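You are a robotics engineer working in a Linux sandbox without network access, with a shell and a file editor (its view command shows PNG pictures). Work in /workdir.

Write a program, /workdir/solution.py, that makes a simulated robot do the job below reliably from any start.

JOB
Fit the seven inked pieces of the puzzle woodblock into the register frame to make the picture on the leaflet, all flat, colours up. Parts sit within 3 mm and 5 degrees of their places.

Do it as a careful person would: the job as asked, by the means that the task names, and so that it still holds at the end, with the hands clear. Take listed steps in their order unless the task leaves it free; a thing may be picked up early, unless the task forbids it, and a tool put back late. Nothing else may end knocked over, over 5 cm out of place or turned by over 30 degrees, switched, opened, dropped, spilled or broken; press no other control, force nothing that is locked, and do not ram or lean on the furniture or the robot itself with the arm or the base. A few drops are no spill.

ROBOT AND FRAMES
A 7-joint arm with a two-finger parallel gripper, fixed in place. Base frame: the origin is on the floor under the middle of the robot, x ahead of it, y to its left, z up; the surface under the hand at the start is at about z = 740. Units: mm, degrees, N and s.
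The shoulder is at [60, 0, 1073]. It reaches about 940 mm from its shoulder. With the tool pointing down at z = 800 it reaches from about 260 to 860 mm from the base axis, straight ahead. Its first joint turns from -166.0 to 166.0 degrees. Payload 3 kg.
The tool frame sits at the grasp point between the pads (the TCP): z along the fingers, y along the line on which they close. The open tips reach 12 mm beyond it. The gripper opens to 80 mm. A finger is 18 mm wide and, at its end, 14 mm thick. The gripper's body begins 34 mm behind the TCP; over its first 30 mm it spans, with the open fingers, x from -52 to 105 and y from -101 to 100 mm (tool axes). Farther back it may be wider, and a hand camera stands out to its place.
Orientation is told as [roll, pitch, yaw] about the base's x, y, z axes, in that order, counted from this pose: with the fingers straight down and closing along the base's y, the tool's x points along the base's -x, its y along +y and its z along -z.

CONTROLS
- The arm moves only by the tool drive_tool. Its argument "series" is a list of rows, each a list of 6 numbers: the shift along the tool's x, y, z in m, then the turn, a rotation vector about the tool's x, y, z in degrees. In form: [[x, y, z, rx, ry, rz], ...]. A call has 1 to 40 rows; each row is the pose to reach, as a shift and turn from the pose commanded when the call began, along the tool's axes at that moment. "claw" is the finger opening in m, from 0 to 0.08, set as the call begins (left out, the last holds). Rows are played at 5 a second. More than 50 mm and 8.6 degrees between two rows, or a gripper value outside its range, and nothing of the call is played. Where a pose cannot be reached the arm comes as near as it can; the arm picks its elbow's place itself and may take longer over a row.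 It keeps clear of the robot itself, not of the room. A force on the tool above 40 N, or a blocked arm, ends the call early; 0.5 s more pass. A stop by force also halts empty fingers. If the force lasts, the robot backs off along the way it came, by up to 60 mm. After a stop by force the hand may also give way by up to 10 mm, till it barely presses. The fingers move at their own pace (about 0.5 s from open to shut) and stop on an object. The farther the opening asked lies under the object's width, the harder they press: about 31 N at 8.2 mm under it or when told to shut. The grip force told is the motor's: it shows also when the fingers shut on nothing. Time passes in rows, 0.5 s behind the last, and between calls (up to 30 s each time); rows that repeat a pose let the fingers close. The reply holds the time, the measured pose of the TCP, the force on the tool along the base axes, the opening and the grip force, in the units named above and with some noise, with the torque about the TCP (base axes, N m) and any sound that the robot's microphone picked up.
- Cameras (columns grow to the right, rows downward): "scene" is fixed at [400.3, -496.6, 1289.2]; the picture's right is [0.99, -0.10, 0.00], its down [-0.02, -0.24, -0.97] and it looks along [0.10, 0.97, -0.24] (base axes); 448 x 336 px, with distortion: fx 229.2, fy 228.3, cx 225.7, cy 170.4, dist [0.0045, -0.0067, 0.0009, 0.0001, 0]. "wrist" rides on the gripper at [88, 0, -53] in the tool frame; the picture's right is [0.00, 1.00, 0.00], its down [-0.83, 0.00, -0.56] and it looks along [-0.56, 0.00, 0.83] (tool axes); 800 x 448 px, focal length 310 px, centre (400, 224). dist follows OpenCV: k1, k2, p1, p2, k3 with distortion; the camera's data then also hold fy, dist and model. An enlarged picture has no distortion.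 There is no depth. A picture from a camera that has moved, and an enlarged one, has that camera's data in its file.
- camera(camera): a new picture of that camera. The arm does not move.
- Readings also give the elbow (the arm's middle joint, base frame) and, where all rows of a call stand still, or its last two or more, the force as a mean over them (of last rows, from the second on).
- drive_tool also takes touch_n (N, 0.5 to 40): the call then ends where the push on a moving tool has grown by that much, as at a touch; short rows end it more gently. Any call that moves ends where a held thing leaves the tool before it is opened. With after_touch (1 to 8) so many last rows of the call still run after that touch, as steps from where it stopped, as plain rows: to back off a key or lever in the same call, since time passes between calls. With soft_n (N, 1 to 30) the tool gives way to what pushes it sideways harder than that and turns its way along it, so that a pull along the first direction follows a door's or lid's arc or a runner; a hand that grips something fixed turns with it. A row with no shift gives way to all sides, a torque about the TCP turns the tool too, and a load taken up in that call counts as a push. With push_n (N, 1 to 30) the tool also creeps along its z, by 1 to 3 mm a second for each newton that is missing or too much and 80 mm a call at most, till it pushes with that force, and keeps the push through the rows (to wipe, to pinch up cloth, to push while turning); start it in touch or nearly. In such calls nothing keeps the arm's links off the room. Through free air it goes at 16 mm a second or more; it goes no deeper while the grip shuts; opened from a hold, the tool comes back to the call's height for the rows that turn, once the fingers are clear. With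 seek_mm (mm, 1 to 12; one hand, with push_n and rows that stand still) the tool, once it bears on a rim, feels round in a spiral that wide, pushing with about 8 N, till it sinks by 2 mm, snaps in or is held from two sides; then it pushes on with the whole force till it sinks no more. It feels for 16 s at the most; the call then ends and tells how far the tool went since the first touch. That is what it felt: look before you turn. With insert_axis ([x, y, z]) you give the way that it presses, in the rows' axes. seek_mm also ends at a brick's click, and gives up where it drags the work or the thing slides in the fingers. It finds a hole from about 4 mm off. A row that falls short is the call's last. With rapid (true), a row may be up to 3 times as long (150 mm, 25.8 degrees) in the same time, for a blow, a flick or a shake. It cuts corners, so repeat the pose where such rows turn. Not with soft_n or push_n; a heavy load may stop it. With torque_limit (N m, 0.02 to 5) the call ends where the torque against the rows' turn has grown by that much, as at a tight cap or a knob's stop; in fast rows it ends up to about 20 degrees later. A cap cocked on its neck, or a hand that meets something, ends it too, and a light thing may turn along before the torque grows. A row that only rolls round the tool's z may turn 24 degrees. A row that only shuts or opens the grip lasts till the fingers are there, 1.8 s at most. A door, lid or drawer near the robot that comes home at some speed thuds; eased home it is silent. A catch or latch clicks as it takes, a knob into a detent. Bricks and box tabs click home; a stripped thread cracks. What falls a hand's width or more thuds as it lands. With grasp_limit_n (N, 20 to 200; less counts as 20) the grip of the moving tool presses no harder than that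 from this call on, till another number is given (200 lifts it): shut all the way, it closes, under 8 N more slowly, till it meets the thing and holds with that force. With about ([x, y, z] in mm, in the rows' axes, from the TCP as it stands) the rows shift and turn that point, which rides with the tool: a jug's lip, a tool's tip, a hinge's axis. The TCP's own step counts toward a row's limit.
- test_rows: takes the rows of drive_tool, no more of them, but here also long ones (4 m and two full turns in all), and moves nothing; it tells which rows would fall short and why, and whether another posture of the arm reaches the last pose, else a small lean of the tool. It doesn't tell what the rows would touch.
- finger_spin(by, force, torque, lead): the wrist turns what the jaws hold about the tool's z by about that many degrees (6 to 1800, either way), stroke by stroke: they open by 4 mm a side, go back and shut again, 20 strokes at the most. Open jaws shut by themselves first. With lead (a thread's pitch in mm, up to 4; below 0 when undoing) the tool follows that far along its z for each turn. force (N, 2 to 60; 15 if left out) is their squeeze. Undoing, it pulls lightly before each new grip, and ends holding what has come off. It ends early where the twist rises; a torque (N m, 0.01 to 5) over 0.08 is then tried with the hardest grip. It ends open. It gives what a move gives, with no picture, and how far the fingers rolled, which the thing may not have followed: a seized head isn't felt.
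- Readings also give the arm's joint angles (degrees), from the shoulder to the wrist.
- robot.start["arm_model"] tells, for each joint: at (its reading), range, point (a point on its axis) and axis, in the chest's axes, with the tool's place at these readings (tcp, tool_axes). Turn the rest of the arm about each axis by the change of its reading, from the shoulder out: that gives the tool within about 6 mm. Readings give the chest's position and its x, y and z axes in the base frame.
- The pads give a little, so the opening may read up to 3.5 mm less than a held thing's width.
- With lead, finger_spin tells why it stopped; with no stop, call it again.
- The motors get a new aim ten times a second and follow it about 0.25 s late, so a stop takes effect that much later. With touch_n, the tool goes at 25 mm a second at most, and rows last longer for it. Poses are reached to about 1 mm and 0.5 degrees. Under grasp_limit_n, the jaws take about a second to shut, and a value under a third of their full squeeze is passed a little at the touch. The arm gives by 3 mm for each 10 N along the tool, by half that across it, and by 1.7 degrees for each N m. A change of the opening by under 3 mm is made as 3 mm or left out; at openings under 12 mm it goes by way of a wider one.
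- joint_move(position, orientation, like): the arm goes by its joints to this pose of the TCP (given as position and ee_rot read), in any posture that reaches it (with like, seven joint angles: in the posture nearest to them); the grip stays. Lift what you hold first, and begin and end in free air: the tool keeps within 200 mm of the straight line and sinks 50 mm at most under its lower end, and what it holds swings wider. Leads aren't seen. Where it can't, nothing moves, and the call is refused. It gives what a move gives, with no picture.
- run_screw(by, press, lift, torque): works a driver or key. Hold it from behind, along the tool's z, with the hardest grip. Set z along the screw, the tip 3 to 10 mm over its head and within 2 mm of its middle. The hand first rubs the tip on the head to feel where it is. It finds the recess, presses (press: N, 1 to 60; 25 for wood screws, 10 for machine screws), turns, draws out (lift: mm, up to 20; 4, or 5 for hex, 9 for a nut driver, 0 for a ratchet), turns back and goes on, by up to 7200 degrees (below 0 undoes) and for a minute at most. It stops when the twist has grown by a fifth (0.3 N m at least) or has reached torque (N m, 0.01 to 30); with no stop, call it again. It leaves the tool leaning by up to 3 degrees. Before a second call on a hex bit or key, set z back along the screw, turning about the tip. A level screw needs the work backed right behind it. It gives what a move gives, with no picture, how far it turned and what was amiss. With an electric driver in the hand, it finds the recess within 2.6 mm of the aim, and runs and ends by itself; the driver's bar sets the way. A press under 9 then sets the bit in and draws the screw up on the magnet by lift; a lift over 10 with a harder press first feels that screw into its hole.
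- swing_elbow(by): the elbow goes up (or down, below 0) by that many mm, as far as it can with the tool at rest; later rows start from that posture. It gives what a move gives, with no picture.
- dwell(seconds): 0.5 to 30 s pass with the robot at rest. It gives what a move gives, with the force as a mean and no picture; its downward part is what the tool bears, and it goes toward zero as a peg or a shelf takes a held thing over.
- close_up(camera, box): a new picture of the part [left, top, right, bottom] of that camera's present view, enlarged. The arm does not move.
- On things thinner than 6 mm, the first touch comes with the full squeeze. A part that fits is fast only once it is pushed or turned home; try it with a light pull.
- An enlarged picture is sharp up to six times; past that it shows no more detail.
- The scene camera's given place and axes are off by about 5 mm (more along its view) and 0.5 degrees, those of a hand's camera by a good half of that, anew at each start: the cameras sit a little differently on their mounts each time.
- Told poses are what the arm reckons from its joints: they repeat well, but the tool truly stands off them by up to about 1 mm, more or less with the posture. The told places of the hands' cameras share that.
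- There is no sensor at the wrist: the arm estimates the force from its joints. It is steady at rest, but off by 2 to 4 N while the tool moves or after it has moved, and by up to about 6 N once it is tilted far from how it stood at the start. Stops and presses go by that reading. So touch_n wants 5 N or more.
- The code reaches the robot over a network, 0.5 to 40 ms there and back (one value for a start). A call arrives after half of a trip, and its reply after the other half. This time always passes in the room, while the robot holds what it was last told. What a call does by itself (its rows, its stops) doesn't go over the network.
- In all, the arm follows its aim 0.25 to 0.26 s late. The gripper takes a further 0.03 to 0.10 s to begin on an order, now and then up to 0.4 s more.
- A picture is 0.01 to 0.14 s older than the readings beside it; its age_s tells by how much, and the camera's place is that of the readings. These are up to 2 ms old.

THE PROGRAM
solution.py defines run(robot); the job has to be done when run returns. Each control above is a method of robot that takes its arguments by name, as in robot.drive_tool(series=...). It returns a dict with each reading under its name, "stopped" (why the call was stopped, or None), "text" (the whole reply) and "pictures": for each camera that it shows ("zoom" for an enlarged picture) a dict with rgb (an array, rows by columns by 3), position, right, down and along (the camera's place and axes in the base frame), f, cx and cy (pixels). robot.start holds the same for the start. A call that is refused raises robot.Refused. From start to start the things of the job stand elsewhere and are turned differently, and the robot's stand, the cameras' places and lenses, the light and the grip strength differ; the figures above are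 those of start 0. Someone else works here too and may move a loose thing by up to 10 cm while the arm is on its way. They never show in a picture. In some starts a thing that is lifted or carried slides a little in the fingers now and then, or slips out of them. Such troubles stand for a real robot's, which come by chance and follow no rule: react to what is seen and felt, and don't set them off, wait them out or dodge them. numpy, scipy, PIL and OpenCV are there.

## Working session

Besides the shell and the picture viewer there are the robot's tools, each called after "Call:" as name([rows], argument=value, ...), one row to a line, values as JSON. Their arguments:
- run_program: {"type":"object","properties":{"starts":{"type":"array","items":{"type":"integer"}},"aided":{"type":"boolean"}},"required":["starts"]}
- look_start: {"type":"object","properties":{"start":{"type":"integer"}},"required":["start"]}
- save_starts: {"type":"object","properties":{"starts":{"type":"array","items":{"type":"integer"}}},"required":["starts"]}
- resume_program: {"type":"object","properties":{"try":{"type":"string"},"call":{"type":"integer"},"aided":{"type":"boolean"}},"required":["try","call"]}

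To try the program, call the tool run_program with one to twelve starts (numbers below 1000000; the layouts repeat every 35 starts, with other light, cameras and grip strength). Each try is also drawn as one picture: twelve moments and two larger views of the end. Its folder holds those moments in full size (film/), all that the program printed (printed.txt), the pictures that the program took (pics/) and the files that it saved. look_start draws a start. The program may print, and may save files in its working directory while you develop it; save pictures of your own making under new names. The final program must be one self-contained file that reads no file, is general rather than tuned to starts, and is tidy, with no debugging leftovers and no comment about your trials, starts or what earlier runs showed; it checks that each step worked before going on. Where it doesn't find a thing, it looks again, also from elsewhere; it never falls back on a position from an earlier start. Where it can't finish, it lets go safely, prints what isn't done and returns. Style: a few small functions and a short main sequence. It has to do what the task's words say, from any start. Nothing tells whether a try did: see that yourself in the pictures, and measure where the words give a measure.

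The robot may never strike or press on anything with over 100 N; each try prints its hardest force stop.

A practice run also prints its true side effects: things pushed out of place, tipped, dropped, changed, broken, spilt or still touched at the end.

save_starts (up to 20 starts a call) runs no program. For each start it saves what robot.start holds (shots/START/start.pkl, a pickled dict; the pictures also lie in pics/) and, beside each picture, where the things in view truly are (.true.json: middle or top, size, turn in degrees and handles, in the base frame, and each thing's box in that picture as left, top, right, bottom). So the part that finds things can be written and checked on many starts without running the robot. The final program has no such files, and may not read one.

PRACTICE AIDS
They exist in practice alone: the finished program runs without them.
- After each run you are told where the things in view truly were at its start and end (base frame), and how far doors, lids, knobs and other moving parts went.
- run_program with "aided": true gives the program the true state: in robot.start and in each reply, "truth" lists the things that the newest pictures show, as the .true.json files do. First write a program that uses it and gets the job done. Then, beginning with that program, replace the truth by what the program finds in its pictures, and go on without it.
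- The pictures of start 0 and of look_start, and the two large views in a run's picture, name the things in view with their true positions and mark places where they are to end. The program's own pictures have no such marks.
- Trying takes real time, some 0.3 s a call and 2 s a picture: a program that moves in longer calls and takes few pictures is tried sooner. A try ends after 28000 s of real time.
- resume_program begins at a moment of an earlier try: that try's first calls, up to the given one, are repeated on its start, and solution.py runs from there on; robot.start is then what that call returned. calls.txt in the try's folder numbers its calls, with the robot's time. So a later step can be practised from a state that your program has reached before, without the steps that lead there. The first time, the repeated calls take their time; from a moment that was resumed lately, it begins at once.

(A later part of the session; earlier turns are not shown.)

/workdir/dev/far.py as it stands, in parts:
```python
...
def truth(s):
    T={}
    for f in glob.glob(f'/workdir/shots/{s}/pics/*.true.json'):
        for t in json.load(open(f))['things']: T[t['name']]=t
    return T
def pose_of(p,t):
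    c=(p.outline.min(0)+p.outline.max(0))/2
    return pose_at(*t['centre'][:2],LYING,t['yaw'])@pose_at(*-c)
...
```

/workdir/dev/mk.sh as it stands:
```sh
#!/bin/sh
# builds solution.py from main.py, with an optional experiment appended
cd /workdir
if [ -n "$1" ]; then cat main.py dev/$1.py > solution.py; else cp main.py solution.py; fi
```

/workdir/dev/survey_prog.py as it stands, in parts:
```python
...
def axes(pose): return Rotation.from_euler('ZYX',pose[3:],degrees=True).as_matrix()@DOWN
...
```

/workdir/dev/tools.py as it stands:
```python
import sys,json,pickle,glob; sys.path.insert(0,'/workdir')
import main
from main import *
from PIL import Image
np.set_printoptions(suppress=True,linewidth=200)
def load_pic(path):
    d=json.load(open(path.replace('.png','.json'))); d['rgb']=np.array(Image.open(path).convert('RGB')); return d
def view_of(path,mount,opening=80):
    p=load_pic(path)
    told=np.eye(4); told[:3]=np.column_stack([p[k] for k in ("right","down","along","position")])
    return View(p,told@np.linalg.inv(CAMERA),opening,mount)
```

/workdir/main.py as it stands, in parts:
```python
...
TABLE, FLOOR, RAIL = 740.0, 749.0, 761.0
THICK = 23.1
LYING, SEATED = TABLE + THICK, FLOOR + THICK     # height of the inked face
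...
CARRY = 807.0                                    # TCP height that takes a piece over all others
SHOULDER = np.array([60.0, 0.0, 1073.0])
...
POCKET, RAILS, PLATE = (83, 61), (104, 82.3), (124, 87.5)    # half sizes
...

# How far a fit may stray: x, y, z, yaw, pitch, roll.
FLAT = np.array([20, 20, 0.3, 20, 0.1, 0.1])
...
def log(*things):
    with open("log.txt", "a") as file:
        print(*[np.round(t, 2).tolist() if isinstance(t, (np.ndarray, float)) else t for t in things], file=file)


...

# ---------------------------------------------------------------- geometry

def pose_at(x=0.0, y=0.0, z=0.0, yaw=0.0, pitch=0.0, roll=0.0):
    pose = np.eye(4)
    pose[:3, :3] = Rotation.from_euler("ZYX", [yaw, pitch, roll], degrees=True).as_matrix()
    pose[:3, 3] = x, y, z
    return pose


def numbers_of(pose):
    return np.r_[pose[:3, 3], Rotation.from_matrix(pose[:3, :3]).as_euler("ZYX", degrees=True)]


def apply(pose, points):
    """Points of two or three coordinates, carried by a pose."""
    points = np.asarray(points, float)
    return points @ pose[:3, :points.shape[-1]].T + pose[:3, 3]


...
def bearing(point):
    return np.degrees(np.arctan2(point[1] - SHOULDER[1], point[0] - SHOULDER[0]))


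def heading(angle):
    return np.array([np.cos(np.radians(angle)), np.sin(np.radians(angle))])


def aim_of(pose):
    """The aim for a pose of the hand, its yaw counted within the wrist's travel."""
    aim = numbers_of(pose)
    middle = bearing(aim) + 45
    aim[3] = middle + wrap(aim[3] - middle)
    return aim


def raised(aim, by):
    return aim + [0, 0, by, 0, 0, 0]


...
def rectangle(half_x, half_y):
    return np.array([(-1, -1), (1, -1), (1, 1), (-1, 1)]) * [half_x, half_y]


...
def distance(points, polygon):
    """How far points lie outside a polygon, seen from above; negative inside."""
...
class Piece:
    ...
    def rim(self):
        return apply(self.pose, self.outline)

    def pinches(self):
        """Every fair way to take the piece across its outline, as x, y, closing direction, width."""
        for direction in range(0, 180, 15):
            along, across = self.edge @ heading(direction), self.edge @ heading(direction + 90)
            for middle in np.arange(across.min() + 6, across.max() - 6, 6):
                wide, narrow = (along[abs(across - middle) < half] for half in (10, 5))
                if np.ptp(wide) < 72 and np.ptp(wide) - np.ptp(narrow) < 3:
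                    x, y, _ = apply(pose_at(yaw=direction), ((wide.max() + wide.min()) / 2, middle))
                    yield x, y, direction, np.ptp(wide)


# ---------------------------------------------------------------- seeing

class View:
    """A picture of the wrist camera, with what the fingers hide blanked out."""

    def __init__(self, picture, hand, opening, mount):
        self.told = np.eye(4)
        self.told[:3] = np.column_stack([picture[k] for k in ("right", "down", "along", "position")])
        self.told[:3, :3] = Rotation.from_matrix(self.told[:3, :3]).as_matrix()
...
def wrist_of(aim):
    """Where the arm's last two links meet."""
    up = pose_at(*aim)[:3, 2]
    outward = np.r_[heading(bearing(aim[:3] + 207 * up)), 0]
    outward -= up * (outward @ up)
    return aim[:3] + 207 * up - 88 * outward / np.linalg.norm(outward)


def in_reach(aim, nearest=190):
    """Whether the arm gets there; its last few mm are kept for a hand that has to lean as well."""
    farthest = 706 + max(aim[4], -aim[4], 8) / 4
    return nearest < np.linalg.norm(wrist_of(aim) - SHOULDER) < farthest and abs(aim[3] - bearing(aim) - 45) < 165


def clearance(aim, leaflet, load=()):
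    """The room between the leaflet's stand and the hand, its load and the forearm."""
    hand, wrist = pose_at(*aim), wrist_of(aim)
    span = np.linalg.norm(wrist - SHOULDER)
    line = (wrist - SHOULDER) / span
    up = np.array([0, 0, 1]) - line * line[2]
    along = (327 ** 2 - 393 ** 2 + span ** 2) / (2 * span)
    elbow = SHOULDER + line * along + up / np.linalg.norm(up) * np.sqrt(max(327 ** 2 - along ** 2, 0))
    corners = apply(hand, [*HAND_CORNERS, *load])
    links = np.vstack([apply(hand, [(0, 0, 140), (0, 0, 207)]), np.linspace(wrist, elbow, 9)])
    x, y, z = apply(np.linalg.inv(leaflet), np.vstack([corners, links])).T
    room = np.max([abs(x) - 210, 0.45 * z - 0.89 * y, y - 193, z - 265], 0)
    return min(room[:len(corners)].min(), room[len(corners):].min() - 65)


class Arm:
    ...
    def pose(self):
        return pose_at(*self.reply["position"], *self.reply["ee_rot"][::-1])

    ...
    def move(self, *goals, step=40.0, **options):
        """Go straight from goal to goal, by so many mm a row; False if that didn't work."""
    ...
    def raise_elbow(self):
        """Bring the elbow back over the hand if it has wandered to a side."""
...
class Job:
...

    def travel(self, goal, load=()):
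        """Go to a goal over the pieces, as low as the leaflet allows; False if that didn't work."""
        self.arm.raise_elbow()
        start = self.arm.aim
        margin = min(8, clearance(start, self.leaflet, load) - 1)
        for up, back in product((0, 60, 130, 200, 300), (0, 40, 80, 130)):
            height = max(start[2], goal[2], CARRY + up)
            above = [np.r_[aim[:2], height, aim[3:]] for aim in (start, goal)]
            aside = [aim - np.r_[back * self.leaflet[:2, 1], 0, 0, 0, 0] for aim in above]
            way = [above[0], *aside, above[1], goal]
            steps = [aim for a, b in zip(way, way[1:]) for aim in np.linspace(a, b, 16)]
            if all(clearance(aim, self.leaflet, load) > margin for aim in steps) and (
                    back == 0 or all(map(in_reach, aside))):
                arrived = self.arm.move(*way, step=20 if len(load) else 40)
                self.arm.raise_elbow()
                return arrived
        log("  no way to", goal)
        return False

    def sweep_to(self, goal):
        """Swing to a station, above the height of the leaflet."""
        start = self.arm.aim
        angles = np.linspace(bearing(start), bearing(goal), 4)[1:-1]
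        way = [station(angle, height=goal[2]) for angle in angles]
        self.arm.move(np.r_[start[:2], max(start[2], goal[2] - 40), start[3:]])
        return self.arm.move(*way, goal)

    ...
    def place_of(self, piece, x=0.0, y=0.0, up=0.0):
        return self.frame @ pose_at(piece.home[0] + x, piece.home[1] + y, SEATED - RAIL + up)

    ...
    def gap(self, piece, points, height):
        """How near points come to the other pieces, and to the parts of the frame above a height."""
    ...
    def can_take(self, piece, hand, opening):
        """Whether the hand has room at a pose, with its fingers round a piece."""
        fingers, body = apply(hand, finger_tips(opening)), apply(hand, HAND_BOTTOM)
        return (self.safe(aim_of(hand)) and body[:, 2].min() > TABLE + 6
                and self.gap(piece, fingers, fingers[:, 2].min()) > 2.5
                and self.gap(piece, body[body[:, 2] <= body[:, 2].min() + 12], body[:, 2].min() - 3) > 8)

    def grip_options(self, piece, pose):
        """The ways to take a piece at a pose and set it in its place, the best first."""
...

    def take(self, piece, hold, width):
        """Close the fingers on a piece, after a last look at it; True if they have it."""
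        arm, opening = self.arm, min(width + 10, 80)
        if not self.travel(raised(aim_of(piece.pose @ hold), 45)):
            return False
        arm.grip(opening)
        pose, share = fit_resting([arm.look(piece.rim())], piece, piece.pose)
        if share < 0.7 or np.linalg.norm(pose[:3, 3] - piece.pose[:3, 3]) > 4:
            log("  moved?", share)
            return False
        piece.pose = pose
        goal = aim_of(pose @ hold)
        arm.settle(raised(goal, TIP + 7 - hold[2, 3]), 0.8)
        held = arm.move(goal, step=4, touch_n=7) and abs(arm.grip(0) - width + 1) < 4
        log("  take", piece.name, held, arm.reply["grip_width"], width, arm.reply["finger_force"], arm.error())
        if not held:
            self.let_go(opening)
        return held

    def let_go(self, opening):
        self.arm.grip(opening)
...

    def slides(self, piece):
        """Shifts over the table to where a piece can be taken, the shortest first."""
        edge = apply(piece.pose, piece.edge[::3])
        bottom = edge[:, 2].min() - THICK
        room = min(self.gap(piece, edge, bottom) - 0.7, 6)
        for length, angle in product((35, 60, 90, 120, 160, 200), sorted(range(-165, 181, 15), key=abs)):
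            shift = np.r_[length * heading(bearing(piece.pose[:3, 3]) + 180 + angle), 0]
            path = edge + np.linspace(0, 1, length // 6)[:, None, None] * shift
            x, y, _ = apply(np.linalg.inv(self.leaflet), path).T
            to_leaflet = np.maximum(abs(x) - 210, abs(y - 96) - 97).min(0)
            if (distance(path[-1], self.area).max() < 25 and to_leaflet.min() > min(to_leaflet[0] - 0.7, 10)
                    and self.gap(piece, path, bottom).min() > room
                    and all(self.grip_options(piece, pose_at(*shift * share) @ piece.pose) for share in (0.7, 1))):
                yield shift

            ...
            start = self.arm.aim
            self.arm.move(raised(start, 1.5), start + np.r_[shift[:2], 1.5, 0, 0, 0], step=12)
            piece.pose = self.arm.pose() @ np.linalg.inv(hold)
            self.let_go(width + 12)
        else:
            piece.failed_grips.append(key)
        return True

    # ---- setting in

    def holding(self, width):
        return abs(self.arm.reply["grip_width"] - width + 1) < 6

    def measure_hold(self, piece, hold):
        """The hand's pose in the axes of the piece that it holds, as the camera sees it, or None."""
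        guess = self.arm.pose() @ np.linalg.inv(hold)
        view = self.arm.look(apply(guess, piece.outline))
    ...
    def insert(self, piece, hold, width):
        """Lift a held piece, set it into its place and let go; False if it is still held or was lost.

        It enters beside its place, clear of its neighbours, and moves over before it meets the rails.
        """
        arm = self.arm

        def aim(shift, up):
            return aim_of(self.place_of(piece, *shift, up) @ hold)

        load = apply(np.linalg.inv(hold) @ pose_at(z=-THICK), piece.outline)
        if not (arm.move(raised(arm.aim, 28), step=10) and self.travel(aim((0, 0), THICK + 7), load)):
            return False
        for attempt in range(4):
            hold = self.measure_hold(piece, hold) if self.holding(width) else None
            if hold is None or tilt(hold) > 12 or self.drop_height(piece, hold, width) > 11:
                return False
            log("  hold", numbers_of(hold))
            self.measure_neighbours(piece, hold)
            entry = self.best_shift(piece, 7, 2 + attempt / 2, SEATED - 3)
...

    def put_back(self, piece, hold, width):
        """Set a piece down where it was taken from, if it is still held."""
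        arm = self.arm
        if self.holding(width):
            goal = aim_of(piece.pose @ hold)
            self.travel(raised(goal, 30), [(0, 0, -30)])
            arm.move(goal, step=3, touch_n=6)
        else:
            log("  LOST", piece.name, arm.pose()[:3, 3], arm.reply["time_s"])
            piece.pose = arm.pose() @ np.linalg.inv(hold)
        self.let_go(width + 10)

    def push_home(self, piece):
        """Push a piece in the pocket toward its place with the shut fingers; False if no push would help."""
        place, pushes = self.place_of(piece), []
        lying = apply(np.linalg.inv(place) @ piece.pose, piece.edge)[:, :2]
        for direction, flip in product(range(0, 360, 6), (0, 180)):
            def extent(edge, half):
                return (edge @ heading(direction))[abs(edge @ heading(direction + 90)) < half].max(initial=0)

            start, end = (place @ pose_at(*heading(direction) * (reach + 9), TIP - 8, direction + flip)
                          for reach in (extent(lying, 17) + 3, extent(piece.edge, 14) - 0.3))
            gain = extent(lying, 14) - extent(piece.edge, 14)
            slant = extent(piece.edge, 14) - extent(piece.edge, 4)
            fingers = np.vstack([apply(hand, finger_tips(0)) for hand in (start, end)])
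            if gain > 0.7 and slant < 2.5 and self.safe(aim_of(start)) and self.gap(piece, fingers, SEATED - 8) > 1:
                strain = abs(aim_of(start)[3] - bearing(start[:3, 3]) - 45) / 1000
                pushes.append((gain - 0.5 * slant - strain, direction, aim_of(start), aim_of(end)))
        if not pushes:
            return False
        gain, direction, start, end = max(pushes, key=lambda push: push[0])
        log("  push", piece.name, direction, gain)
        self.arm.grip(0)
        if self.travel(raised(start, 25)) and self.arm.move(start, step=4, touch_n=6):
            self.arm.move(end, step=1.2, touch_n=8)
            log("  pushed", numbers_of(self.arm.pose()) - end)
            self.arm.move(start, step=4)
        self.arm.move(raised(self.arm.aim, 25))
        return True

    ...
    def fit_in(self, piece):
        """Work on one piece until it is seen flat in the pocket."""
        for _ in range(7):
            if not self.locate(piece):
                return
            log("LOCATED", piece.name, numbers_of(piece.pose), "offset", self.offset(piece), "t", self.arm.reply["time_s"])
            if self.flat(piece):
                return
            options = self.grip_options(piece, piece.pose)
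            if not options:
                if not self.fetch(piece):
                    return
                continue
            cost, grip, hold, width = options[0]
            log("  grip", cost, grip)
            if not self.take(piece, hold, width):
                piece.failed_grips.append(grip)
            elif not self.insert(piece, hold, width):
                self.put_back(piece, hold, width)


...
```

View /workdir/runs/018_start5/film.png

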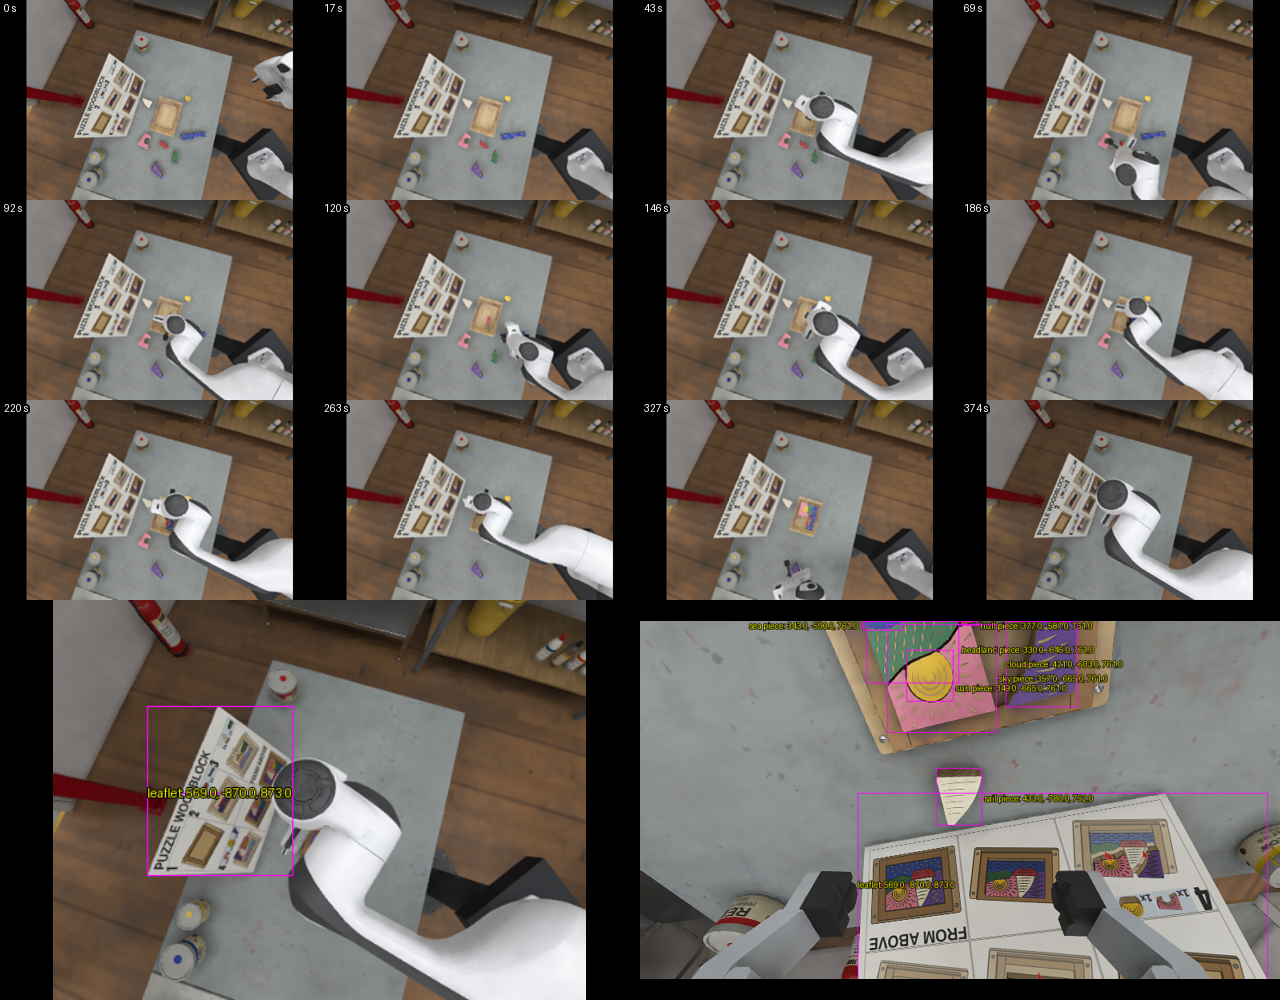

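```bash
cd /workdir && cat > dev/ed.py <<'EOF'
s=open('/workdir/main.py').read()
def sub(old,new):
    global s
    assert s.count(old)==1, (s.count(old),old)
    s=s.replace(old,new)
def between(a,b,new):
    global s
    i=s.index(a); j=s.index(b,i); s=s[:i]+new+s[j:]
def save(): open('/workdir/main.py','w').write(s)
EOF
python - <<'EOF'
exec(open('/workdir/dev/ed.py').read())
between('    def travel(self','    def sweep_to','''    def route(self, start, goal, load=()):
        """Aims that lead to a goal over the pieces, as low as the leaflet allows, or None."""
        margin = min(8, clearance(start, self.leaflet, load) - 1)
        for up, back, inward in product((0, 60, 130, 200, 300), (0, 40, 80, 130), (0, 60, 140)):
            above = [raised(aim, max(CARRY + up - aim[2], 0)) for aim in (start, goal)]
            aside = [aim - np.r_[back * self.leaflet[:2, 1] + inward * heading(bearing(aim)) * (span(aim) > 600),
                                 0, 0, 0, 0] for aim in above]
            way = [above[0], *aside, above[1], goal]
            steps = [aim for a, b in zip(way, way[1:]) for aim in np.linspace(a, b, 16)]
            if (back == 0 or all(map(in_reach, aside))) and all(
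                    span(aim) < max(708, span(start), span(goal)) + 1 and clearance(aim, self.leaflet, load) > margin
                    for aim in steps):
                return way
        log("  no way to", goal)
        return None

    def travel(self, goal, load=()):
        """Go to a goal, slowly if with a load; False if that didn't work."""
        self.arm.raise_elbow()
        way = self.route(self.arm.aim, goal, load)
        arrived = way is not None and self.arm.move(*way, step=20 if len(load) else 40)
        self.arm.raise_elbow()
        return arrived

''')
between('def in_reach','def clearance','''def span(aim):
    return np.linalg.norm(wrist_of(aim) - SHOULDER)


def in_reach(aim, nearest=190):
    """Whether the arm gets there; its last few mm are kept for a hand that has to lean as well."""
    return nearest < span(aim) < 706 + max(abs(aim[4]), 8) / 4 and abs(aim[3] - bearing(aim) - 45) < 165


''')
sub('''    span = np.linalg.norm(wrist - SHOULDER)
    line = (wrist - SHOULDER) / span
''','''    length = np.linalg.norm(wrist - SHOULDER)
    line = (wrist - SHOULDER) / length
''')
sub("along = (327 ** 2 - 393 ** 2 + span ** 2) / (2 * span)","along = (327 ** 2 - 393 ** 2 + length ** 2) / (2 * length)")
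between('    def pinches(self)','# ------------------------------------------------','''    def pinches(self):
        """Every fair way to take the piece across its outline, as x, y, closing direction, width; best first."""
        found = []
        for direction in range(0, 180, 15):
            along, across = self.edge @ heading(direction), self.edge @ heading(direction + 90)
            for middle in np.arange(across.min() + 6, across.max() - 6, 6):
                wide, narrow = (along[abs(across - middle) < half] for half in (10, 5))
                slant = np.ptp(wide) - np.ptp(narrow)
                if np.ptp(wide) < 72 and slant < 3:
                    x, y, _ = apply(pose_at(yaw=direction), ((wide.max() + wide.min()) / 2, middle))
                    found.append((abs(middle) + 15 * slant, x, y, direction, np.ptp(wide)))
        return [pinch[1:] for pinch in sorted(found)]

    def load(self, hold):
        """The corners of the piece's underside, in the axes of a hand that holds it."""
        return apply(np.linalg.inv(hold) @ pose_at(z=-THICK), self.outline)


''')
between('    def slides(self','    # ---- setting in','''    def can_slide(self, piece, shift):
        """Whether a piece has a free way over the table."""
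        edge = apply(piece.pose, piece.edge[::3])
        path = edge + np.linspace(0, 1, int(np.linalg.norm(shift) / 6))[:, None, None] * shift
        return (edge[:, 2].max() < LYING + 1.5
                and self.gap(piece, path, TABLE).min() > min(self.gap(piece, edge, TABLE) - 0.7, 6))

    def free_spots(self, piece):
        """Shifts that bring a piece to a free part of the table where it can be taken, the shortest first."""
        x, y, _, yaw = numbers_of(piece.pose)[:4]
        for length, angle in product((40, 65, 95, 130, 170, 220, 270, 330), sorted(range(-165, 181, 15), key=abs)):
            spot = pose_at(*(x, y) + length * heading(bearing((x, y)) + 180 + angle), LYING, yaw)
            edge = apply(spot, piece.edge[::3])
            to_leaflet = distance(apply(np.linalg.inv(self.leaflet), edge), rectangle(210, 97) + [0, 96])
            if (distance(edge, self.area).max() < 25 and to_leaflet.min() > 15 and self.gap(piece, edge, TABLE) > 10
                    and distance(apply(np.linalg.inv(self.frame), edge), rectangle(*PLATE)).min() > 8
                    and self.grip_options(piece, spot) and in_reach(aim_of(raised_pose(spot)), 260)):
                yield spot

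    def fetch_plan(self, piece):
        """A grip, leaning if need be, and a spot on the table where the piece can be taken upright."""
        spots = list(islice(self.free_spots(piece), 24))
        spots.sort(key=lambda spot: not self.can_slide(piece, spot[:3, 3] - piece.pose[:3, 3]))
        for lean, (x, y, direction, width), flip in product(LEANS, piece.pinches(), (-90, 90)):
            hold = pose_at(x, y, -2, direction + flip, lean)
            key = (x, y, direction + flip, lean)
            if key not in piece.failed_grips and self.can_take(piece, piece.pose @ hold, min(width + 10, 80)):
                for spot in spots:
                    if self.can_take(piece, spot @ hold, width + 12):
                        return key, hold, width, spot
        return None

    def fetch(self, piece):
        """Bring a piece to where it can be taken, sliding it if the way is free; False if there is no way to."""
        plan = self.fetch_plan(piece)
        if plan is None:
            return False
        key, hold, width, spot = plan
        log("  fetch", piece.name, np.array(key), width, numbers_of(spot))
        if not self.take(piece, hold, width, key):
            return True
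        shift = spot[:3, 3] - piece.pose[:3, 3]
        way = [pose_at(*shift * share) @ piece.pose @ hold for share in np.linspace(0.1, 1, 10)]
        if self.can_slide(piece, shift) and all(self.can_take(piece, hand, width) for hand in way):
            self.arm.move(raised(self.arm.aim, 1.5), raised(aim_of(spot @ hold), 1.5), step=12)
            piece.pose = self.arm.pose() @ np.linalg.inv(hold)
            self.let_go(width + 12)
        else:
            self.set_down(piece, hold, width, spot)
        return True

    def set_down(self, piece, hold, width, pose):
        """Carry a piece to a pose and let go; if it has slipped out, note where."""
        arm, goal = self.arm, aim_of(pose @ hold)
        if self.holding(width):
            self.travel(raised(goal, 12), piece.load(hold))
        if self.holding(width):
            arm.move(np.r_[arm.aim[:2], goal[2], arm.aim[3:]], step=3, touch_n=7)
        else:
            log("  LOST", piece.name, arm.pose()[:3, 3], arm.reply["time_s"])
        piece.pose = arm.pose() @ np.linalg.inv(hold)
        self.let_go(width + 12)

''')
s=s.replace(" and in_reach(aim_of(raised_pose(spot)), 260)"," and np.hypot(*spot[:2, 3] - SHOULDER[:2]) < 760")
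between('    def put_back(self','    def push_home','')
sub("self.put_back(piece, hold, width)","self.set_down(piece, hold, width, piece.pose)")
sub('''        load = apply(np.linalg.inv(hold) @ pose_at(z=-THICK), piece.outline)
''','')
sub("self.travel(aim((0, 0), THICK + 7), load))","self.travel(aim((0, 0), THICK + 7), piece.load(hold)))")
sub('''            if not self.take(piece, hold, width):
                piece.failed_grips.append(grip)
            elif not self.insert(piece, hold, width):
''','''            if self.take(piece, hold, width, grip) and not self.insert(piece, hold, width):
''')
sub("def take(self, piece, hold, width):","def take(self, piece, hold, width, key):")
sub('''        if not self.travel(raised(aim_of(piece.pose @ hold), 45)):
            return False
''','''        if not self.travel(raised(aim_of(piece.pose @ hold), 45)):
            piece.failed_grips.append(key)
            return False
''')
sub('''        if not held:
            self.let_go(opening)''','''        if not held:
            piece.failed_grips.append(key)
            self.let_go(opening)''')
sub("for _ in range(7):","for _ in range(10):")
sub("# How far a fit may stray","LEANS = (0, 15, -15, 25, -25, 35, 42, 46)         # below 0 the camera's side is the lower one\n\n# How far a fit may stray")
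save()
EOF
dev/mk.sh; cat > dev/t2.py <<'EOF'
import sys; sys.path.insert(0,'/workdir/dev')
from far import *
import time,re
class R: start=dict(position=[77,379,1041],ee_rot=[0,0,0])
def job_of(s):
    f=sorted(glob.glob(f'/workdir/runs/*_start{s}/log.txt'))
    L=[l for g in f for l in open(g) if l.startswith('FRAME')][-1]
    a,b=[eval(x) for x in re.findall(r'\[.*?\]',L)]
    j=Job(R()); T=truth(s); j.frame=pose_at(*a); j.leaflet=pose_at(*b)
    for p in j.pieces: p.pose=pose_of(p,T[p.name+' piece'])
    corners=np.vstack([apply(j.frame,rectangle(*PLATE)),*[p.rim() for p in j.pieces]])[:,:2]
    j.area=cv2.convexHull(corners.astype(np.float32))[:,0].astype(float)
    return j
if __name__=='__main__':
  for s in map(int,sys.argv[1:]):
    j=job_of(s)
    for p in j.pieces:
        if not j.grip_options(p,p.pose):
            t=time.time(); pl=j.fetch_plan(p)
            print(s,p.name,None if pl is None else (np.round(pl[0]),round(pl[2]),(pl[3]-p.pose)[:2,3].round(),j.can_slide(p,(pl[3]-p.pose)[:3,3])),round(time.time()-t,1))
        p.pose=j.place_of(p)
EOF
python dev/t2.py 1 2 5 13 16 31
```

```text
1 sky (array([-22., -10.,   0., -25.]), 71, array([-49., -81.]), np.True_) 0.8
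1 sun (array([  3., -12., -75.,   0.]), 41, array([-37., -14.]), np.True_) 0.7
2 cloud (array([  9.,  27., 105.,  42.]), 64, array([-90., -94.]), np.True_) 0.8
5 sail (array([ -3., -22., -90.,  15.]), 53, array([-141.,  298.]), np.False_) 0.3
13 cloud (array([ -5., -28., -90.,  25.]), 31, array([-123.,  -42.]), np.True_) 0.7
16 cloud (array([ 2., 22., 60., 25.]), 50, array([ -62., -114.]), np.True_) 0.5
31 hull (array([  3.,   1., 105.,  15.]), 66, array([-96.,  88.]), np.False_) 0.4
31 sea (array([55.,  3.,  0.,  0.]), 39, array([  3., -40.]), np.True_) 0.5
```

Call:
run_program(starts=[2,5,13,16,4,6,7,8,9,10,11,12])

```text
start 2: the program ran to its end; ended at 506 s after 295 calls; force stops 0; side effects: none; picture: runs/019_start2/film.png
truly, at the start (base frame, mm): sea piece middle [720.0, -43.0, 752.0], turned -6.0 degrees; hull piece middle [422.0, 218.0, 752.0], turned -17.0 degrees; sail piece middle [387.0, 103.0, 752.0], turned -26.0 degrees; headland piece middle [478.0, 553.0, 752.0], turned -121.0 degrees; sun piece middle [828.0, -151.0, 752.0], turned 44.0 degrees; sky piece middle [611.0, 414.0, 752.0], turned 35.0 degrees; cloud piece middle [677.0, 644.0, 752.0], turned 85.0 degrees
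truly, at the end (base frame, mm): sea piece middle [553.0, 213.0, 761.0], turned -85.0 degrees; hull piece middle [569.0, 241.0, 761.0], turned -84.0 degrees; sail piece middle [616.0, 247.0, 761.0], turned -84.0 degrees; headland piece middle [592.0, 172.0, 761.0], turned -85.0 degrees; sun piece middle [621.0, 175.0, 761.0], turned -84.0 degrees; sky piece middle [624.0, 182.0, 761.0], turned -85.0 degrees; cloud piece middle [607.0, 271.0, 761.0], turned -85.0 degrees; leaflet middle [912.0, 246.0, 873.0], turned -85.0 degrees
All seven pieces are in place.

start 5: the program ran to its end; ended at 544 s after 321 calls; force stops 0; side effects: none; picture: runs/019_start5/film.png
truly, at the start (base frame, mm): sea piece middle [294.0, -413.0, 752.0], turned -27.0 degrees; hull piece middle [494.0, -477.0, 752.0], turned 111.0 degrees; sail piece middle [433.0, -780.0, 752.0], turned -153.0 degrees; headland piece middle [467.0, -369.0, 752.0], turned 41.0 degrees; sun piece middle [175.0, -640.0, 752.0], turned -55.0 degrees; sky piece middle [577.0, -562.0, 752.0], turned -158.0 degrees; cloud piece middle [605.0, -367.0, 752.0], turned -162.0 degrees
truly, at the end (base frame, mm): sea piece middle [343.0, -590.0, 761.0], turned -141.0 degrees; hull piece middle [376.0, -587.0, 761.0], turned -141.0 degrees; sail piece middle [407.0, -623.0, 761.0], turned -140.0 degrees; headland piece middle [330.0, -645.0, 761.0], turned -141.0 degrees; sun piece middle [349.0, -666.0, 761.0], turned -141.0 degrees; sky piece middle [357.0, -665.0, 761.0], turned -141.0 degrees; cloud piece middle [421.0, -602.0, 761.0], turned -140.0 degrees; leaflet middle [569.0, -870.0, 873.0], turned -141.0 degrees
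All seven pieces are in place.

start 13: the program ran to its end; ended at 498 s after 278 calls; force stops 0; side effects: none; picture: runs/019_start13/film.png
truly, at the start (base frame, mm): sea piece middle [716.0, -165.0, 752.0], turned 38.0 degrees; hull piece middle [485.0, 108.0, 752.0], turned -2.0 degrees; sail piece middle [437.0, -2.0, 752.0], turned 30.0 degrees; headland piece middle [618.0, 240.0, 752.0], turned 168.0 degrees; sun piece middle [553.0, -226.0, 752.0], turned 44.0 degrees; sky piece middle [637.0, 384.0, 752.0], turned 138.0 degrees; cloud piece middle [893.0, 274.0, 752.0], turned -46.0 degrees
truly, at the end (base frame, mm): sea piece middle [601.0, 17.0, 761.0], turned -94.0 degrees; hull piece middle [620.0, 43.0, 761.0], turned -94.0 degrees; sail piece middle [667.0, 40.0, 761.0], turned -93.0 degrees; headland piece middle [634.0, -29.0, 761.0], turned -93.0 degrees; sun piece middle [660.0, -29.0, 761.0], turned -94.0 degrees; sky piece middle [664.0, -23.0, 761.0], turned -93.0 degrees; cloud piece middle [662.0, 66.0, 761.0], turned -94.0 degrees; leaflet middle [947.0, -77.0, 873.0], turned -92.0 degrees
All seven pieces are in place.

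start 16: the program ran to its end; ended at 510 s after 317 calls; force stops 0; side effects: none; picture: runs/019_start16/film.png
truly, at the start (base frame, mm): sea piece middle [654.0, 294.0, 752.0], turned 23.0 degrees; hull piece middle [304.0, 549.0, 752.0], turned -56.0 degrees; sail piece middle [363.0, 362.0, 752.0], turned -90.0 degrees; headland piece middle [432.0, 629.0, 752.0], turned -111.0 degrees; sun piece middle [647.0, 487.0, 752.0], turned 90.0 degrees; sky piece middle [365.0, 702.0, 752.0], turned -143.0 degrees; cloud piece middle [471.0, 781.0, 752.0], turned 162.0 degrees
truly, at the end (base frame, mm): sea piece middle [479.0, 410.0, 761.0], turned -47.0 degrees; hull piece middle [474.0, 442.0, 761.0], turned -46.0 degrees; sail piece middle [508.0, 475.0, 761.0], turned -46.0 degrees; headland piece middle [407.0, 567.0, 752.0], turned -117.0 degrees; sun piece middle [554.0, 421.0, 761.0], turned -48.0 degrees; sky piece middle [553.0, 429.0, 761.0], turned -47.0 degrees; cloud piece middle [485.0, 488.0, 761.0], turned -47.0 degrees
Not in place: headland

start 4: the program ran to its end; ended at 498 s after 295 calls; force stops 0; side effects: none; picture: runs/019_start4/film.png
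truly, at the start (base frame, mm): sea piece middle [697.0, 152.0, 752.0], turned 29.0 degrees; hull piece middle [328.0, 405.0, 752.0], turned 17.0 degrees; sail piece middle [644.0, 537.0, 752.0], turned -146.0 degrees; headland piece middle [252.0, 694.0, 752.0], turned 26.0 degrees; sun piece middle [420.0, 337.0, 752.0], turned 59.0 degrees; sky piece middle [487.0, 674.0, 752.0], turned 97.0 degrees; cloud piece middle [314.0, 596.0, 752.0], turned 97.0 degrees
truly, at the end (base frame, mm): sea piece middle [501.0, 387.0, 761.0], turned -51.0 degrees; hull piece middle [497.0, 419.0, 761.0], turned -50.0 degrees; sail piece middle [534.0, 450.0, 761.0], turned -50.0 degrees; headland piece middle [557.0, 375.0, 761.0], turned -51.0 degrees; sun piece middle [577.0, 394.0, 761.0], turned -51.0 degrees; sky piece middle [575.0, 401.0, 761.0], turned -51.0 degrees; cloud piece middle [513.0, 465.0, 761.0], turned -51.0 degrees; leaflet middle [779.0, 616.0, 873.0], turned -51.0 degrees
All seven pieces are in place.

start 6: the program ran to its end; ended at 423 s after 248 calls; force stops 1, the hardest at 40 N; side effects: none; picture: runs/019_start6/film.png
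truly, at the start (base frame, mm): sea piece middle [407.0, -171.0, 752.0], turned 158.0 degrees; hull piece middle [448.0, 54.0, 752.0], turned -115.0 degrees; sail piece middle [773.0, -257.0, 752.0], turned -165.0 degrees; headland piece middle [543.0, 331.0, 752.0], turned 152.0 degrees; sun piece middle [673.0, -187.0, 752.0], turned 45.0 degrees; sky piece middle [738.0, 37.0, 752.0], turned 94.0 degrees; cloud piece middle [689.0, 418.0, 752.0], turned -143.0 degrees
truly, at the end (base frame, mm): sea piece middle [545.0, 103.0, 761.0], turned -90.0 degrees; hull piece middle [562.0, 129.0, 761.0], turned -91.0 degrees; sail piece middle [610.0, 130.0, 761.0], turned -90.0 degrees; headland piece middle [580.0, 57.0, 761.0], turned -91.0 degrees; sun piece middle [606.0, 58.0, 761.0], turned -91.0 degrees; sky piece middle [610.0, 65.0, 761.0], turned -90.0 degrees; cloud piece middle [604.0, 154.0, 761.0], turned -91.0 degrees; leaflet middle [904.0, 98.0, 873.0], turned -91.0 degrees
All seven pieces are in place.

start 7: the program ran to its end; ended at 491 s after 298 calls; force stops 0; side effects: none; picture: runs/019_start7/film.png
truly, at the start (base frame, mm): sea piece middle [427.0, -370.0, 752.0], turned -22.0 degrees; hull piece middle [419.0, -12.0, 752.0], turned -62.0 degrees; sail piece middle [779.0, -393.0, 752.0], turned -172.0 degrees; headland piece middle [759.0, 72.0, 752.0], turned -162.0 degrees; sun piece middle [750.0, -22.0, 752.0], turned -71.0 degrees; sky piece middle [490.0, 307.0, 752.0], turned 117.0 degrees; cloud piece middle [647.0, 200.0, 752.0], turned 32.0 degrees
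truly, at the end (base frame, mm): sea piece middle [566.0, -72.0, 761.0], turned -91.0 degrees; hull piece middle [584.0, -45.0, 761.0], turned -90.0 degrees; sail piece middle [631.0, -45.0, 761.0], turned -90.0 degrees; headland piece middle [602.0, -117.0, 761.0], turned -90.0 degrees; sun piece middle [628.0, -117.0, 761.0], turned -90.0 degrees; sky piece middle [632.0, -110.0, 761.0], turned -91.0 degrees; cloud piece middle [626.0, -20.0, 761.0], turned -91.0 degrees; leaflet middle [925.0, -68.0, 873.0], turned -92.0 degrees
All seven pieces are in place.

start 8: the program ran to its end; ended at 481 s after 284 calls; force stops 0; side effects: none; picture: runs/019_start8/film.png
truly, at the start (base frame, mm): sea piece middle [649.0, -298.0, 752.0], turned 93.0 degrees; hull piece middle [765.0, -2.0, 752.0], turned 75.0 degrees; sail piece middle [744.0, -213.0, 752.0], turned 48.0 degrees; headland piece middle [415.0, 35.0, 752.0], turned -29.0 degrees; sun piece middle [548.0, -151.0, 752.0], turned 43.0 degrees; sky piece middle [579.0, 277.0, 752.0], turned 98.0 degrees; cloud piece middle [703.0, 304.0, 752.0], turned -67.0 degrees
truly, at the end (base frame, mm): sea piece middle [559.0, 45.0, 761.0], turned -85.0 degrees; hull piece middle [575.0, 74.0, 761.0], turned -86.0 degrees; sail piece middle [623.0, 78.0, 761.0], turned -85.0 degrees; headland piece middle [598.0, 4.0, 761.0], turned -85.0 degrees; sun piece middle [625.0, 8.0, 761.0], turned -86.0 degrees; sky piece middle [628.0, 15.0, 761.0], turned -85.0 degrees; cloud piece middle [613.0, 103.0, 761.0], turned -84.0 degrees; leaflet middle [914.0, 71.0, 873.0], turned -83.0 degrees
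All seven pieces are in place.

start 9: the program ran to its end; ended at 502 s after 297 calls; force stops 0; side effects: none; picture: runs/019_start9/film.png
truly, at the start (base frame, mm): sea piece middle [414.0, -281.0, 752.0], turned -113.0 degrees; hull piece middle [539.0, 155.0, 752.0], turned -1.0 degrees; sail piece middle [792.0, -100.0, 752.0], turned -57.0 degrees; headland piece middle [474.0, 13.0, 752.0], turned 135.0 degrees; sun piece middle [763.0, -289.0, 752.0], turned 115.0 degrees; sky piece middle [620.0, 300.0, 752.0], turned -85.0 degrees
truly, at the end (base frame, mm): sea piece middle [587.0, -104.0, 761.0], turned -90.0 degrees; hull piece middle [604.0, -77.0, 761.0], turned -90.0 degrees; sail piece middle [652.0, -76.0, 761.0], turned -89.0 degrees; headland piece middle [622.0, -149.0, 761.0], turned -90.0 degrees; sun piece middle [649.0, -147.0, 761.0], turned -91.0 degrees; sky piece middle [653.0, -140.0, 761.0], turned -90.0 degrees; cloud piece middle [646.0, -51.0, 761.0], turned -90.0 degrees; leaflet middle [950.0, -182.0, 873.0], turned -90.0 degrees
All seven pieces are in place.

start 10: the program ran to its end; ended at 491 s after 288 calls; force stops 0; side effects: none; picture: runs/019_start10/film.png
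truly, at the start (base frame, mm): sea piece middle [522.0, 222.0, 752.0], turned 162.0 degrees; sail piece middle [817.0, 183.0, 752.0], turned 153.0 degrees; sun piece middle [648.0, 261.0, 752.0], turned -64.0 degrees; sky piece middle [477.0, 737.0, 752.0], turned 146.0 degrees
truly, at the end (base frame, mm): sea piece middle [465.0, 413.0, 761.0], turned -47.0 degrees; hull piece middle [459.0, 445.0, 761.0], turned -46.0 degrees; sail piece middle [493.0, 479.0, 761.0], turned -46.0 degrees; headland piece middle [520.0, 406.0, 761.0], turned -46.0 degrees; sun piece middle [539.0, 424.0, 761.0], turned -47.0 degrees; sky piece middle [477.0, 737.0, 752.0], turned 146.0 degrees; cloud piece middle [471.0, 492.0, 761.0], turned -47.0 degrees; leaflet middle [732.0, 557.0, 873.0], turned -50.0 degrees; relief ink tin middle [494.0, 962.0, 767.0], turned -24.0 degrees; relief ink tin middle [398.0, 1036.0, 775.0], turned -41.0 degrees
Not in place: sky

start 11: the program ran to its end; ended at 518 s after 304 calls; force stops 0; side effects: none; picture: runs/019_start11/film.png
truly, at the start (base frame, mm): sea piece middle [577.0, 164.0, 752.0], turned -27.0 degrees; hull piece middle [333.0, 696.0, 752.0], turned -143.0 degrees; sail piece middle [653.0, 553.0, 752.0], turned -88.0 degrees; headland piece middle [360.0, 525.0, 752.0], turned 166.0 degrees; sun piece middle [665.0, 235.0, 752.0], turned 72.0 degrees; sky piece middle [427.0, 652.0, 752.0], turned 31.0 degrees; cloud piece middle [232.0, 569.0, 752.0], turned -106.0 degrees
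truly, at the end (base frame, mm): sea piece middle [521.0, 417.0, 761.0], turned -45.0 degrees; hull piece middle [514.0, 448.0, 761.0], turned -45.0 degrees; sail piece middle [549.0, 483.0, 761.0], turned -46.0 degrees; headland piece middle [578.0, 410.0, 761.0], turned -45.0 degrees; sun piece middle [597.0, 430.0, 761.0], turned -45.0 degrees; sky piece middle [595.0, 438.0, 761.0], turned -45.0 degrees; cloud piece middle [526.0, 496.0, 761.0], turned -45.0 degrees; leaflet middle [777.0, 670.0, 873.0], turned -45.0 degrees
All seven pieces are in place.

start 12: the program ran to its end; ended at 568 s after 335 calls; force stops 0; side effects: none; picture: runs/019_start12/film.png
truly, at the start (base frame, mm): sea piece middle [452.0, -321.0, 752.0], turned -141.0 degrees; hull piece middle [783.0, -65.0, 752.0], turned -95.0 degrees; sail piece middle [637.0, -315.0, 752.0], turned -13.0 degrees; headland piece middle [788.0, 138.0, 752.0], turned -104.0 degrees; sun piece middle [759.0, -282.0, 752.0], turned -15.0 degrees; sky piece middle [483.0, 141.0, 752.0], turned -148.0 degrees; cloud piece middle [460.0, 302.0, 752.0], turned -26.0 degrees
truly, at the end (base frame, mm): sea piece middle [578.0, -92.0, 761.0], turned -96.0 degrees; hull piece middle [598.0, -67.0, 761.0], turned -96.0 degrees; sail piece middle [646.0, -71.0, 761.0], turned -96.0 degrees; headland piece middle [609.0, -140.0, 761.0], turned -96.0 degrees; sun piece middle [636.0, -142.0, 761.0], turned -96.0 degrees; sky piece middle [640.0, -136.0, 761.0], turned -96.0 degrees; cloud piece middle [642.0, -47.0, 761.0], turned -97.0 degrees; leaflet middle [939.0, -106.0, 873.0], turned -98.0 degrees
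All seven pieces are in place.
```

```bash
cd /workdir && cat > dev/ev.sh <<'EOF'
#!/bin/sh
# events of all runs with this number
for d in /workdir/runs/$1_start*; do echo "== $(basename $d) pushes $(grep -ac '^  push ' $d/log.txt) $(grep -a 'END sun' $d/log.txt | cut -d, -f4)"
grep -a "fetch\|LOST\|NOT ARR\|no way\|unsettled\|moved?\|False\|turn\|press\|topple" $d/log.txt | sed 's/stopped in row/row/g; s/; the commanded pose.*//; s/the force on the tool changed by as much as was asked/TOUCH/g; s/chest axes.*//; s/the held thing left the tool/SLIP/; s/NOT ARRIVED/NA/' | cut -c1-${2:-130}; done
EOF
chmod +x dev/ev.sh; dev/ev.sh 019
```

```text
== 019_start10 pushes 6  0.4
  fetch sky [-18.36, -1.48, 30.0, 46.0] 69.8 [425.68, 643.34, 763.1, 146.01, 0.0, 0.0]
  NA [489.53, 716.85, 761.24, 175.87, 45.99, 0.02] [-0.13, 0.85, 8.06, -0.07, 0.11, -0.12] row 6: TOUCH
  take sky False 80.1 69.8 0.0 [0.0, 0.0, 0.0, 0.0, 0.0, 0.0]
  moved? 0.0
END sky False [-254.58, 144.51, -8.9, -167.37, -0.0, -0.04]
== 019_start11 pushes 2  0.13
  fetch sail [-2.62, -21.97, -90.0, 0.0] 52.53 [448.1, 365.11, 763.1, -88.14, 0.0, 0.0]
  NA [529.72, 466.13, 784.39, 53.2, 0.28, -0.06] [-0.52, -1.53, 0.01, -0.1, -0.08, -0.04] row 9: TOUCH
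  fetch sail [-1.76, 2.03, -90.0, 0.0] 45.61 [422.81, 355.44, 763.1, -45.0, 0.0, 0.0]
  NA [423.0, 358.12, 761.1, 225.0, 0.0, 0.0] [0.2, 0.18, 1.5, -0.1, 0.0, -0.1] row 6: TOUCH
== 019_start12 pushes 3  0.52
  fetch hull [2.61, 0.89, 105.0, 0.0] 66.36 [743.23, -61.51, 763.1, -95.09, 0.0, 0.0]
  fetch headland [-4.73, -0.7, 195.0, 15.0] 28.93 [765.23, 169.69, 763.1, -103.35, 0.0, 0.0]
  fetch headland [-4.73, -0.7, 15.0, 0.0] 28.93 [725.28, 170.59, 763.1, -104.1, 0.0, 0.0]
== 019_start13 pushes 2  -0.02
  moved? 0.0
  fetch cloud [-4.63, -27.72, -90.0, 25.0] 30.89 [769.64, 243.41, 763.1, -45.84, 0.0, 0.0]
== 019_start16 pushes 1  -1.08
  NA [529.63, 399.84, 809.2, 139.14, 0.0, 0.0] [-55.03, 124.76, -1.1, -34.04, -0.1, -0.1] row 9: SLIP
  LOST headland [474.6, 524.6, 808.1] 165.4
  fetch cloud [2.07, 22.04, 60.0, 25.0] 50.03 [416.76, 656.08, 763.1, 162.36, 0.0, 0.0]
== 019_start2 pushes 4  1.23
  fetch cloud [8.53, 27.34, 105.0, 42.0] 64.46 [579.69, 540.07, 763.1, 84.53, 0.0, 0.0]
  NA [636.03, 282.13, 784.38, 155.33, -0.23, -0.06] [-0.43, 0.67, 3.72, 0.07, -0.07, -0.04] row 9: TOUCH
== 019_start4 pushes 5  -0.16
  moved? 0.0
== 019_start5 pushes 1  -0.18
  fetch sail [-2.62, -21.97, -90.0, 15.0] 52.53 [285.72, -475.88, 763.1, -152.62, 0.0, 0.0]
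  NA [277.94, -455.16, 773.1, 117.38, 15.0, 0.0] [135.86, -289.04, 33.7, -0.18, -0.1, 0.2] row 5: SLIP
  LOST sail [413.8, -744.2, 806.8] 215.5
  fetch sail [-0.16, -15.46, 255.0, 15.0] 51.56 [511.56, -516.0, 763.1, -140.08, 0.0, 0.0]
  NA [391.54, -603.86, 784.39, -43.18, 0.16, -0.08] [-0.04, -0.04, 2.71, 0.08, -0.06, -0.02] row 9: TOUCH
  fetch sail [-1.76, 2.03, -90.0, 0.0] 45.61 [317.03, -473.12, 763.1, -139.96, 0.0, 0.0]
  NA [319.69, -473.54, 761.1, 130.04, 0.0, 0.0] [0.61, -1.06, 10.8, -0.14, -0.2, 0.1] row 4: TOUCH
  NA [313.59, -474.98, 798.16, -132.42, 0.03, 0.06] [-0.49, 0.58, -0.46, 0.02, -0.23, 0.04] row 4: SLIP
  LOST sail [313.1, -474.4, 797.7] 328.9
  NA [446.02, -618.83, 808.33, 98.78, 0.0, 0.0] [121.58, 157.53, -0.93, -14.38, -0.1, -0.3] row 7: SLIP
  LOST cloud [567.6, -461.3, 807.4] 493.0
== 019_start6 pushes 2  -0.47
  NA [574.03, 60.98, 784.42, 94.66, -0.27, 0.14] [-0.43, 0.32, 0.38, 0.14, 0.07, -0.04] row 1: the force on the tool passed its li
== 019_start7 pushes 3  0.59
  fetch sail [-0.16, -15.46, 255.0, 15.0] 51.56 [718.25, -354.74, 763.1, -172.07, 0.0, 0.0]
  NA [628.33, -115.48, 810.48, -83.75, 0.0, 0.0] [0.27, -0.02, 0.52, 0.05, 0.1, 0.2] row 11: SLIP
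  LOST sun [628.6, -115.5, 811.0] 381.0
  NA [654.53, -11.44, 784.56, -30.63, 1.5, 0.04] [0.47, 0.24, 4.44, 0.03, -0.1, -0.14] row 8: TOUCH
== 019_start8 pushes 2  -0.47
  fetch hull [2.61, 0.89, -75.0, 0.0] 66.36 [725.79, 8.7, 763.1, 75.14, 0.0, 0.0]
  NA [560.12, 10.55, 806.14, -84.96, 0.0, 0.0] [85.38, -258.25, 1.36, 167.56, -0.1, 0.1] row 4: SLIP
  LOST sea [645.5, -247.7, 807.5] 143.4
== 019_start9 pushes 1  -0.89
  NA [583.49, -138.19, 806.23, -90.21, 0.0, 0.0] [-87.49, -82.51, 0.67, -10.79, -0.3, -0.2] row 9: SLIP
  LOST sea [496.0, -220.7, 806.9] 114.0
  NA [626.83, -74.82, 784.36, 7.97, 0.29, 0.02] [-1.03, -0.28, 1.24, -0.27, -0.29, -0.02] row 9: TOUCH
  NA [672.75, -42.22, 808.23, 149.79, 0.0, 0.0] [70.95, 109.12, -0.93, -2.99, -0.2, -0.2] row 6: SLIP
  LOST cloud [743.7, 66.9, 807.3] 404.4
  NA [672.75, -42.22, 808.23, 149.79, 0.0, 0.0] [52.75, 81.92, -0.33, -4.39, 0.2, -0.1] row 6: SLIP
  LOST cloud [725.5, 39.7, 807.9] 430.3
  NA [744.1, 47.51, 797.39, 143.62, -0.12, 0.1] [-0.3, 0.49, 0.31, -0.02, -0.08, -0.1] row 4: SLIP
  LOST cloud [743.8, 48.0, 797.7] 449.8
```

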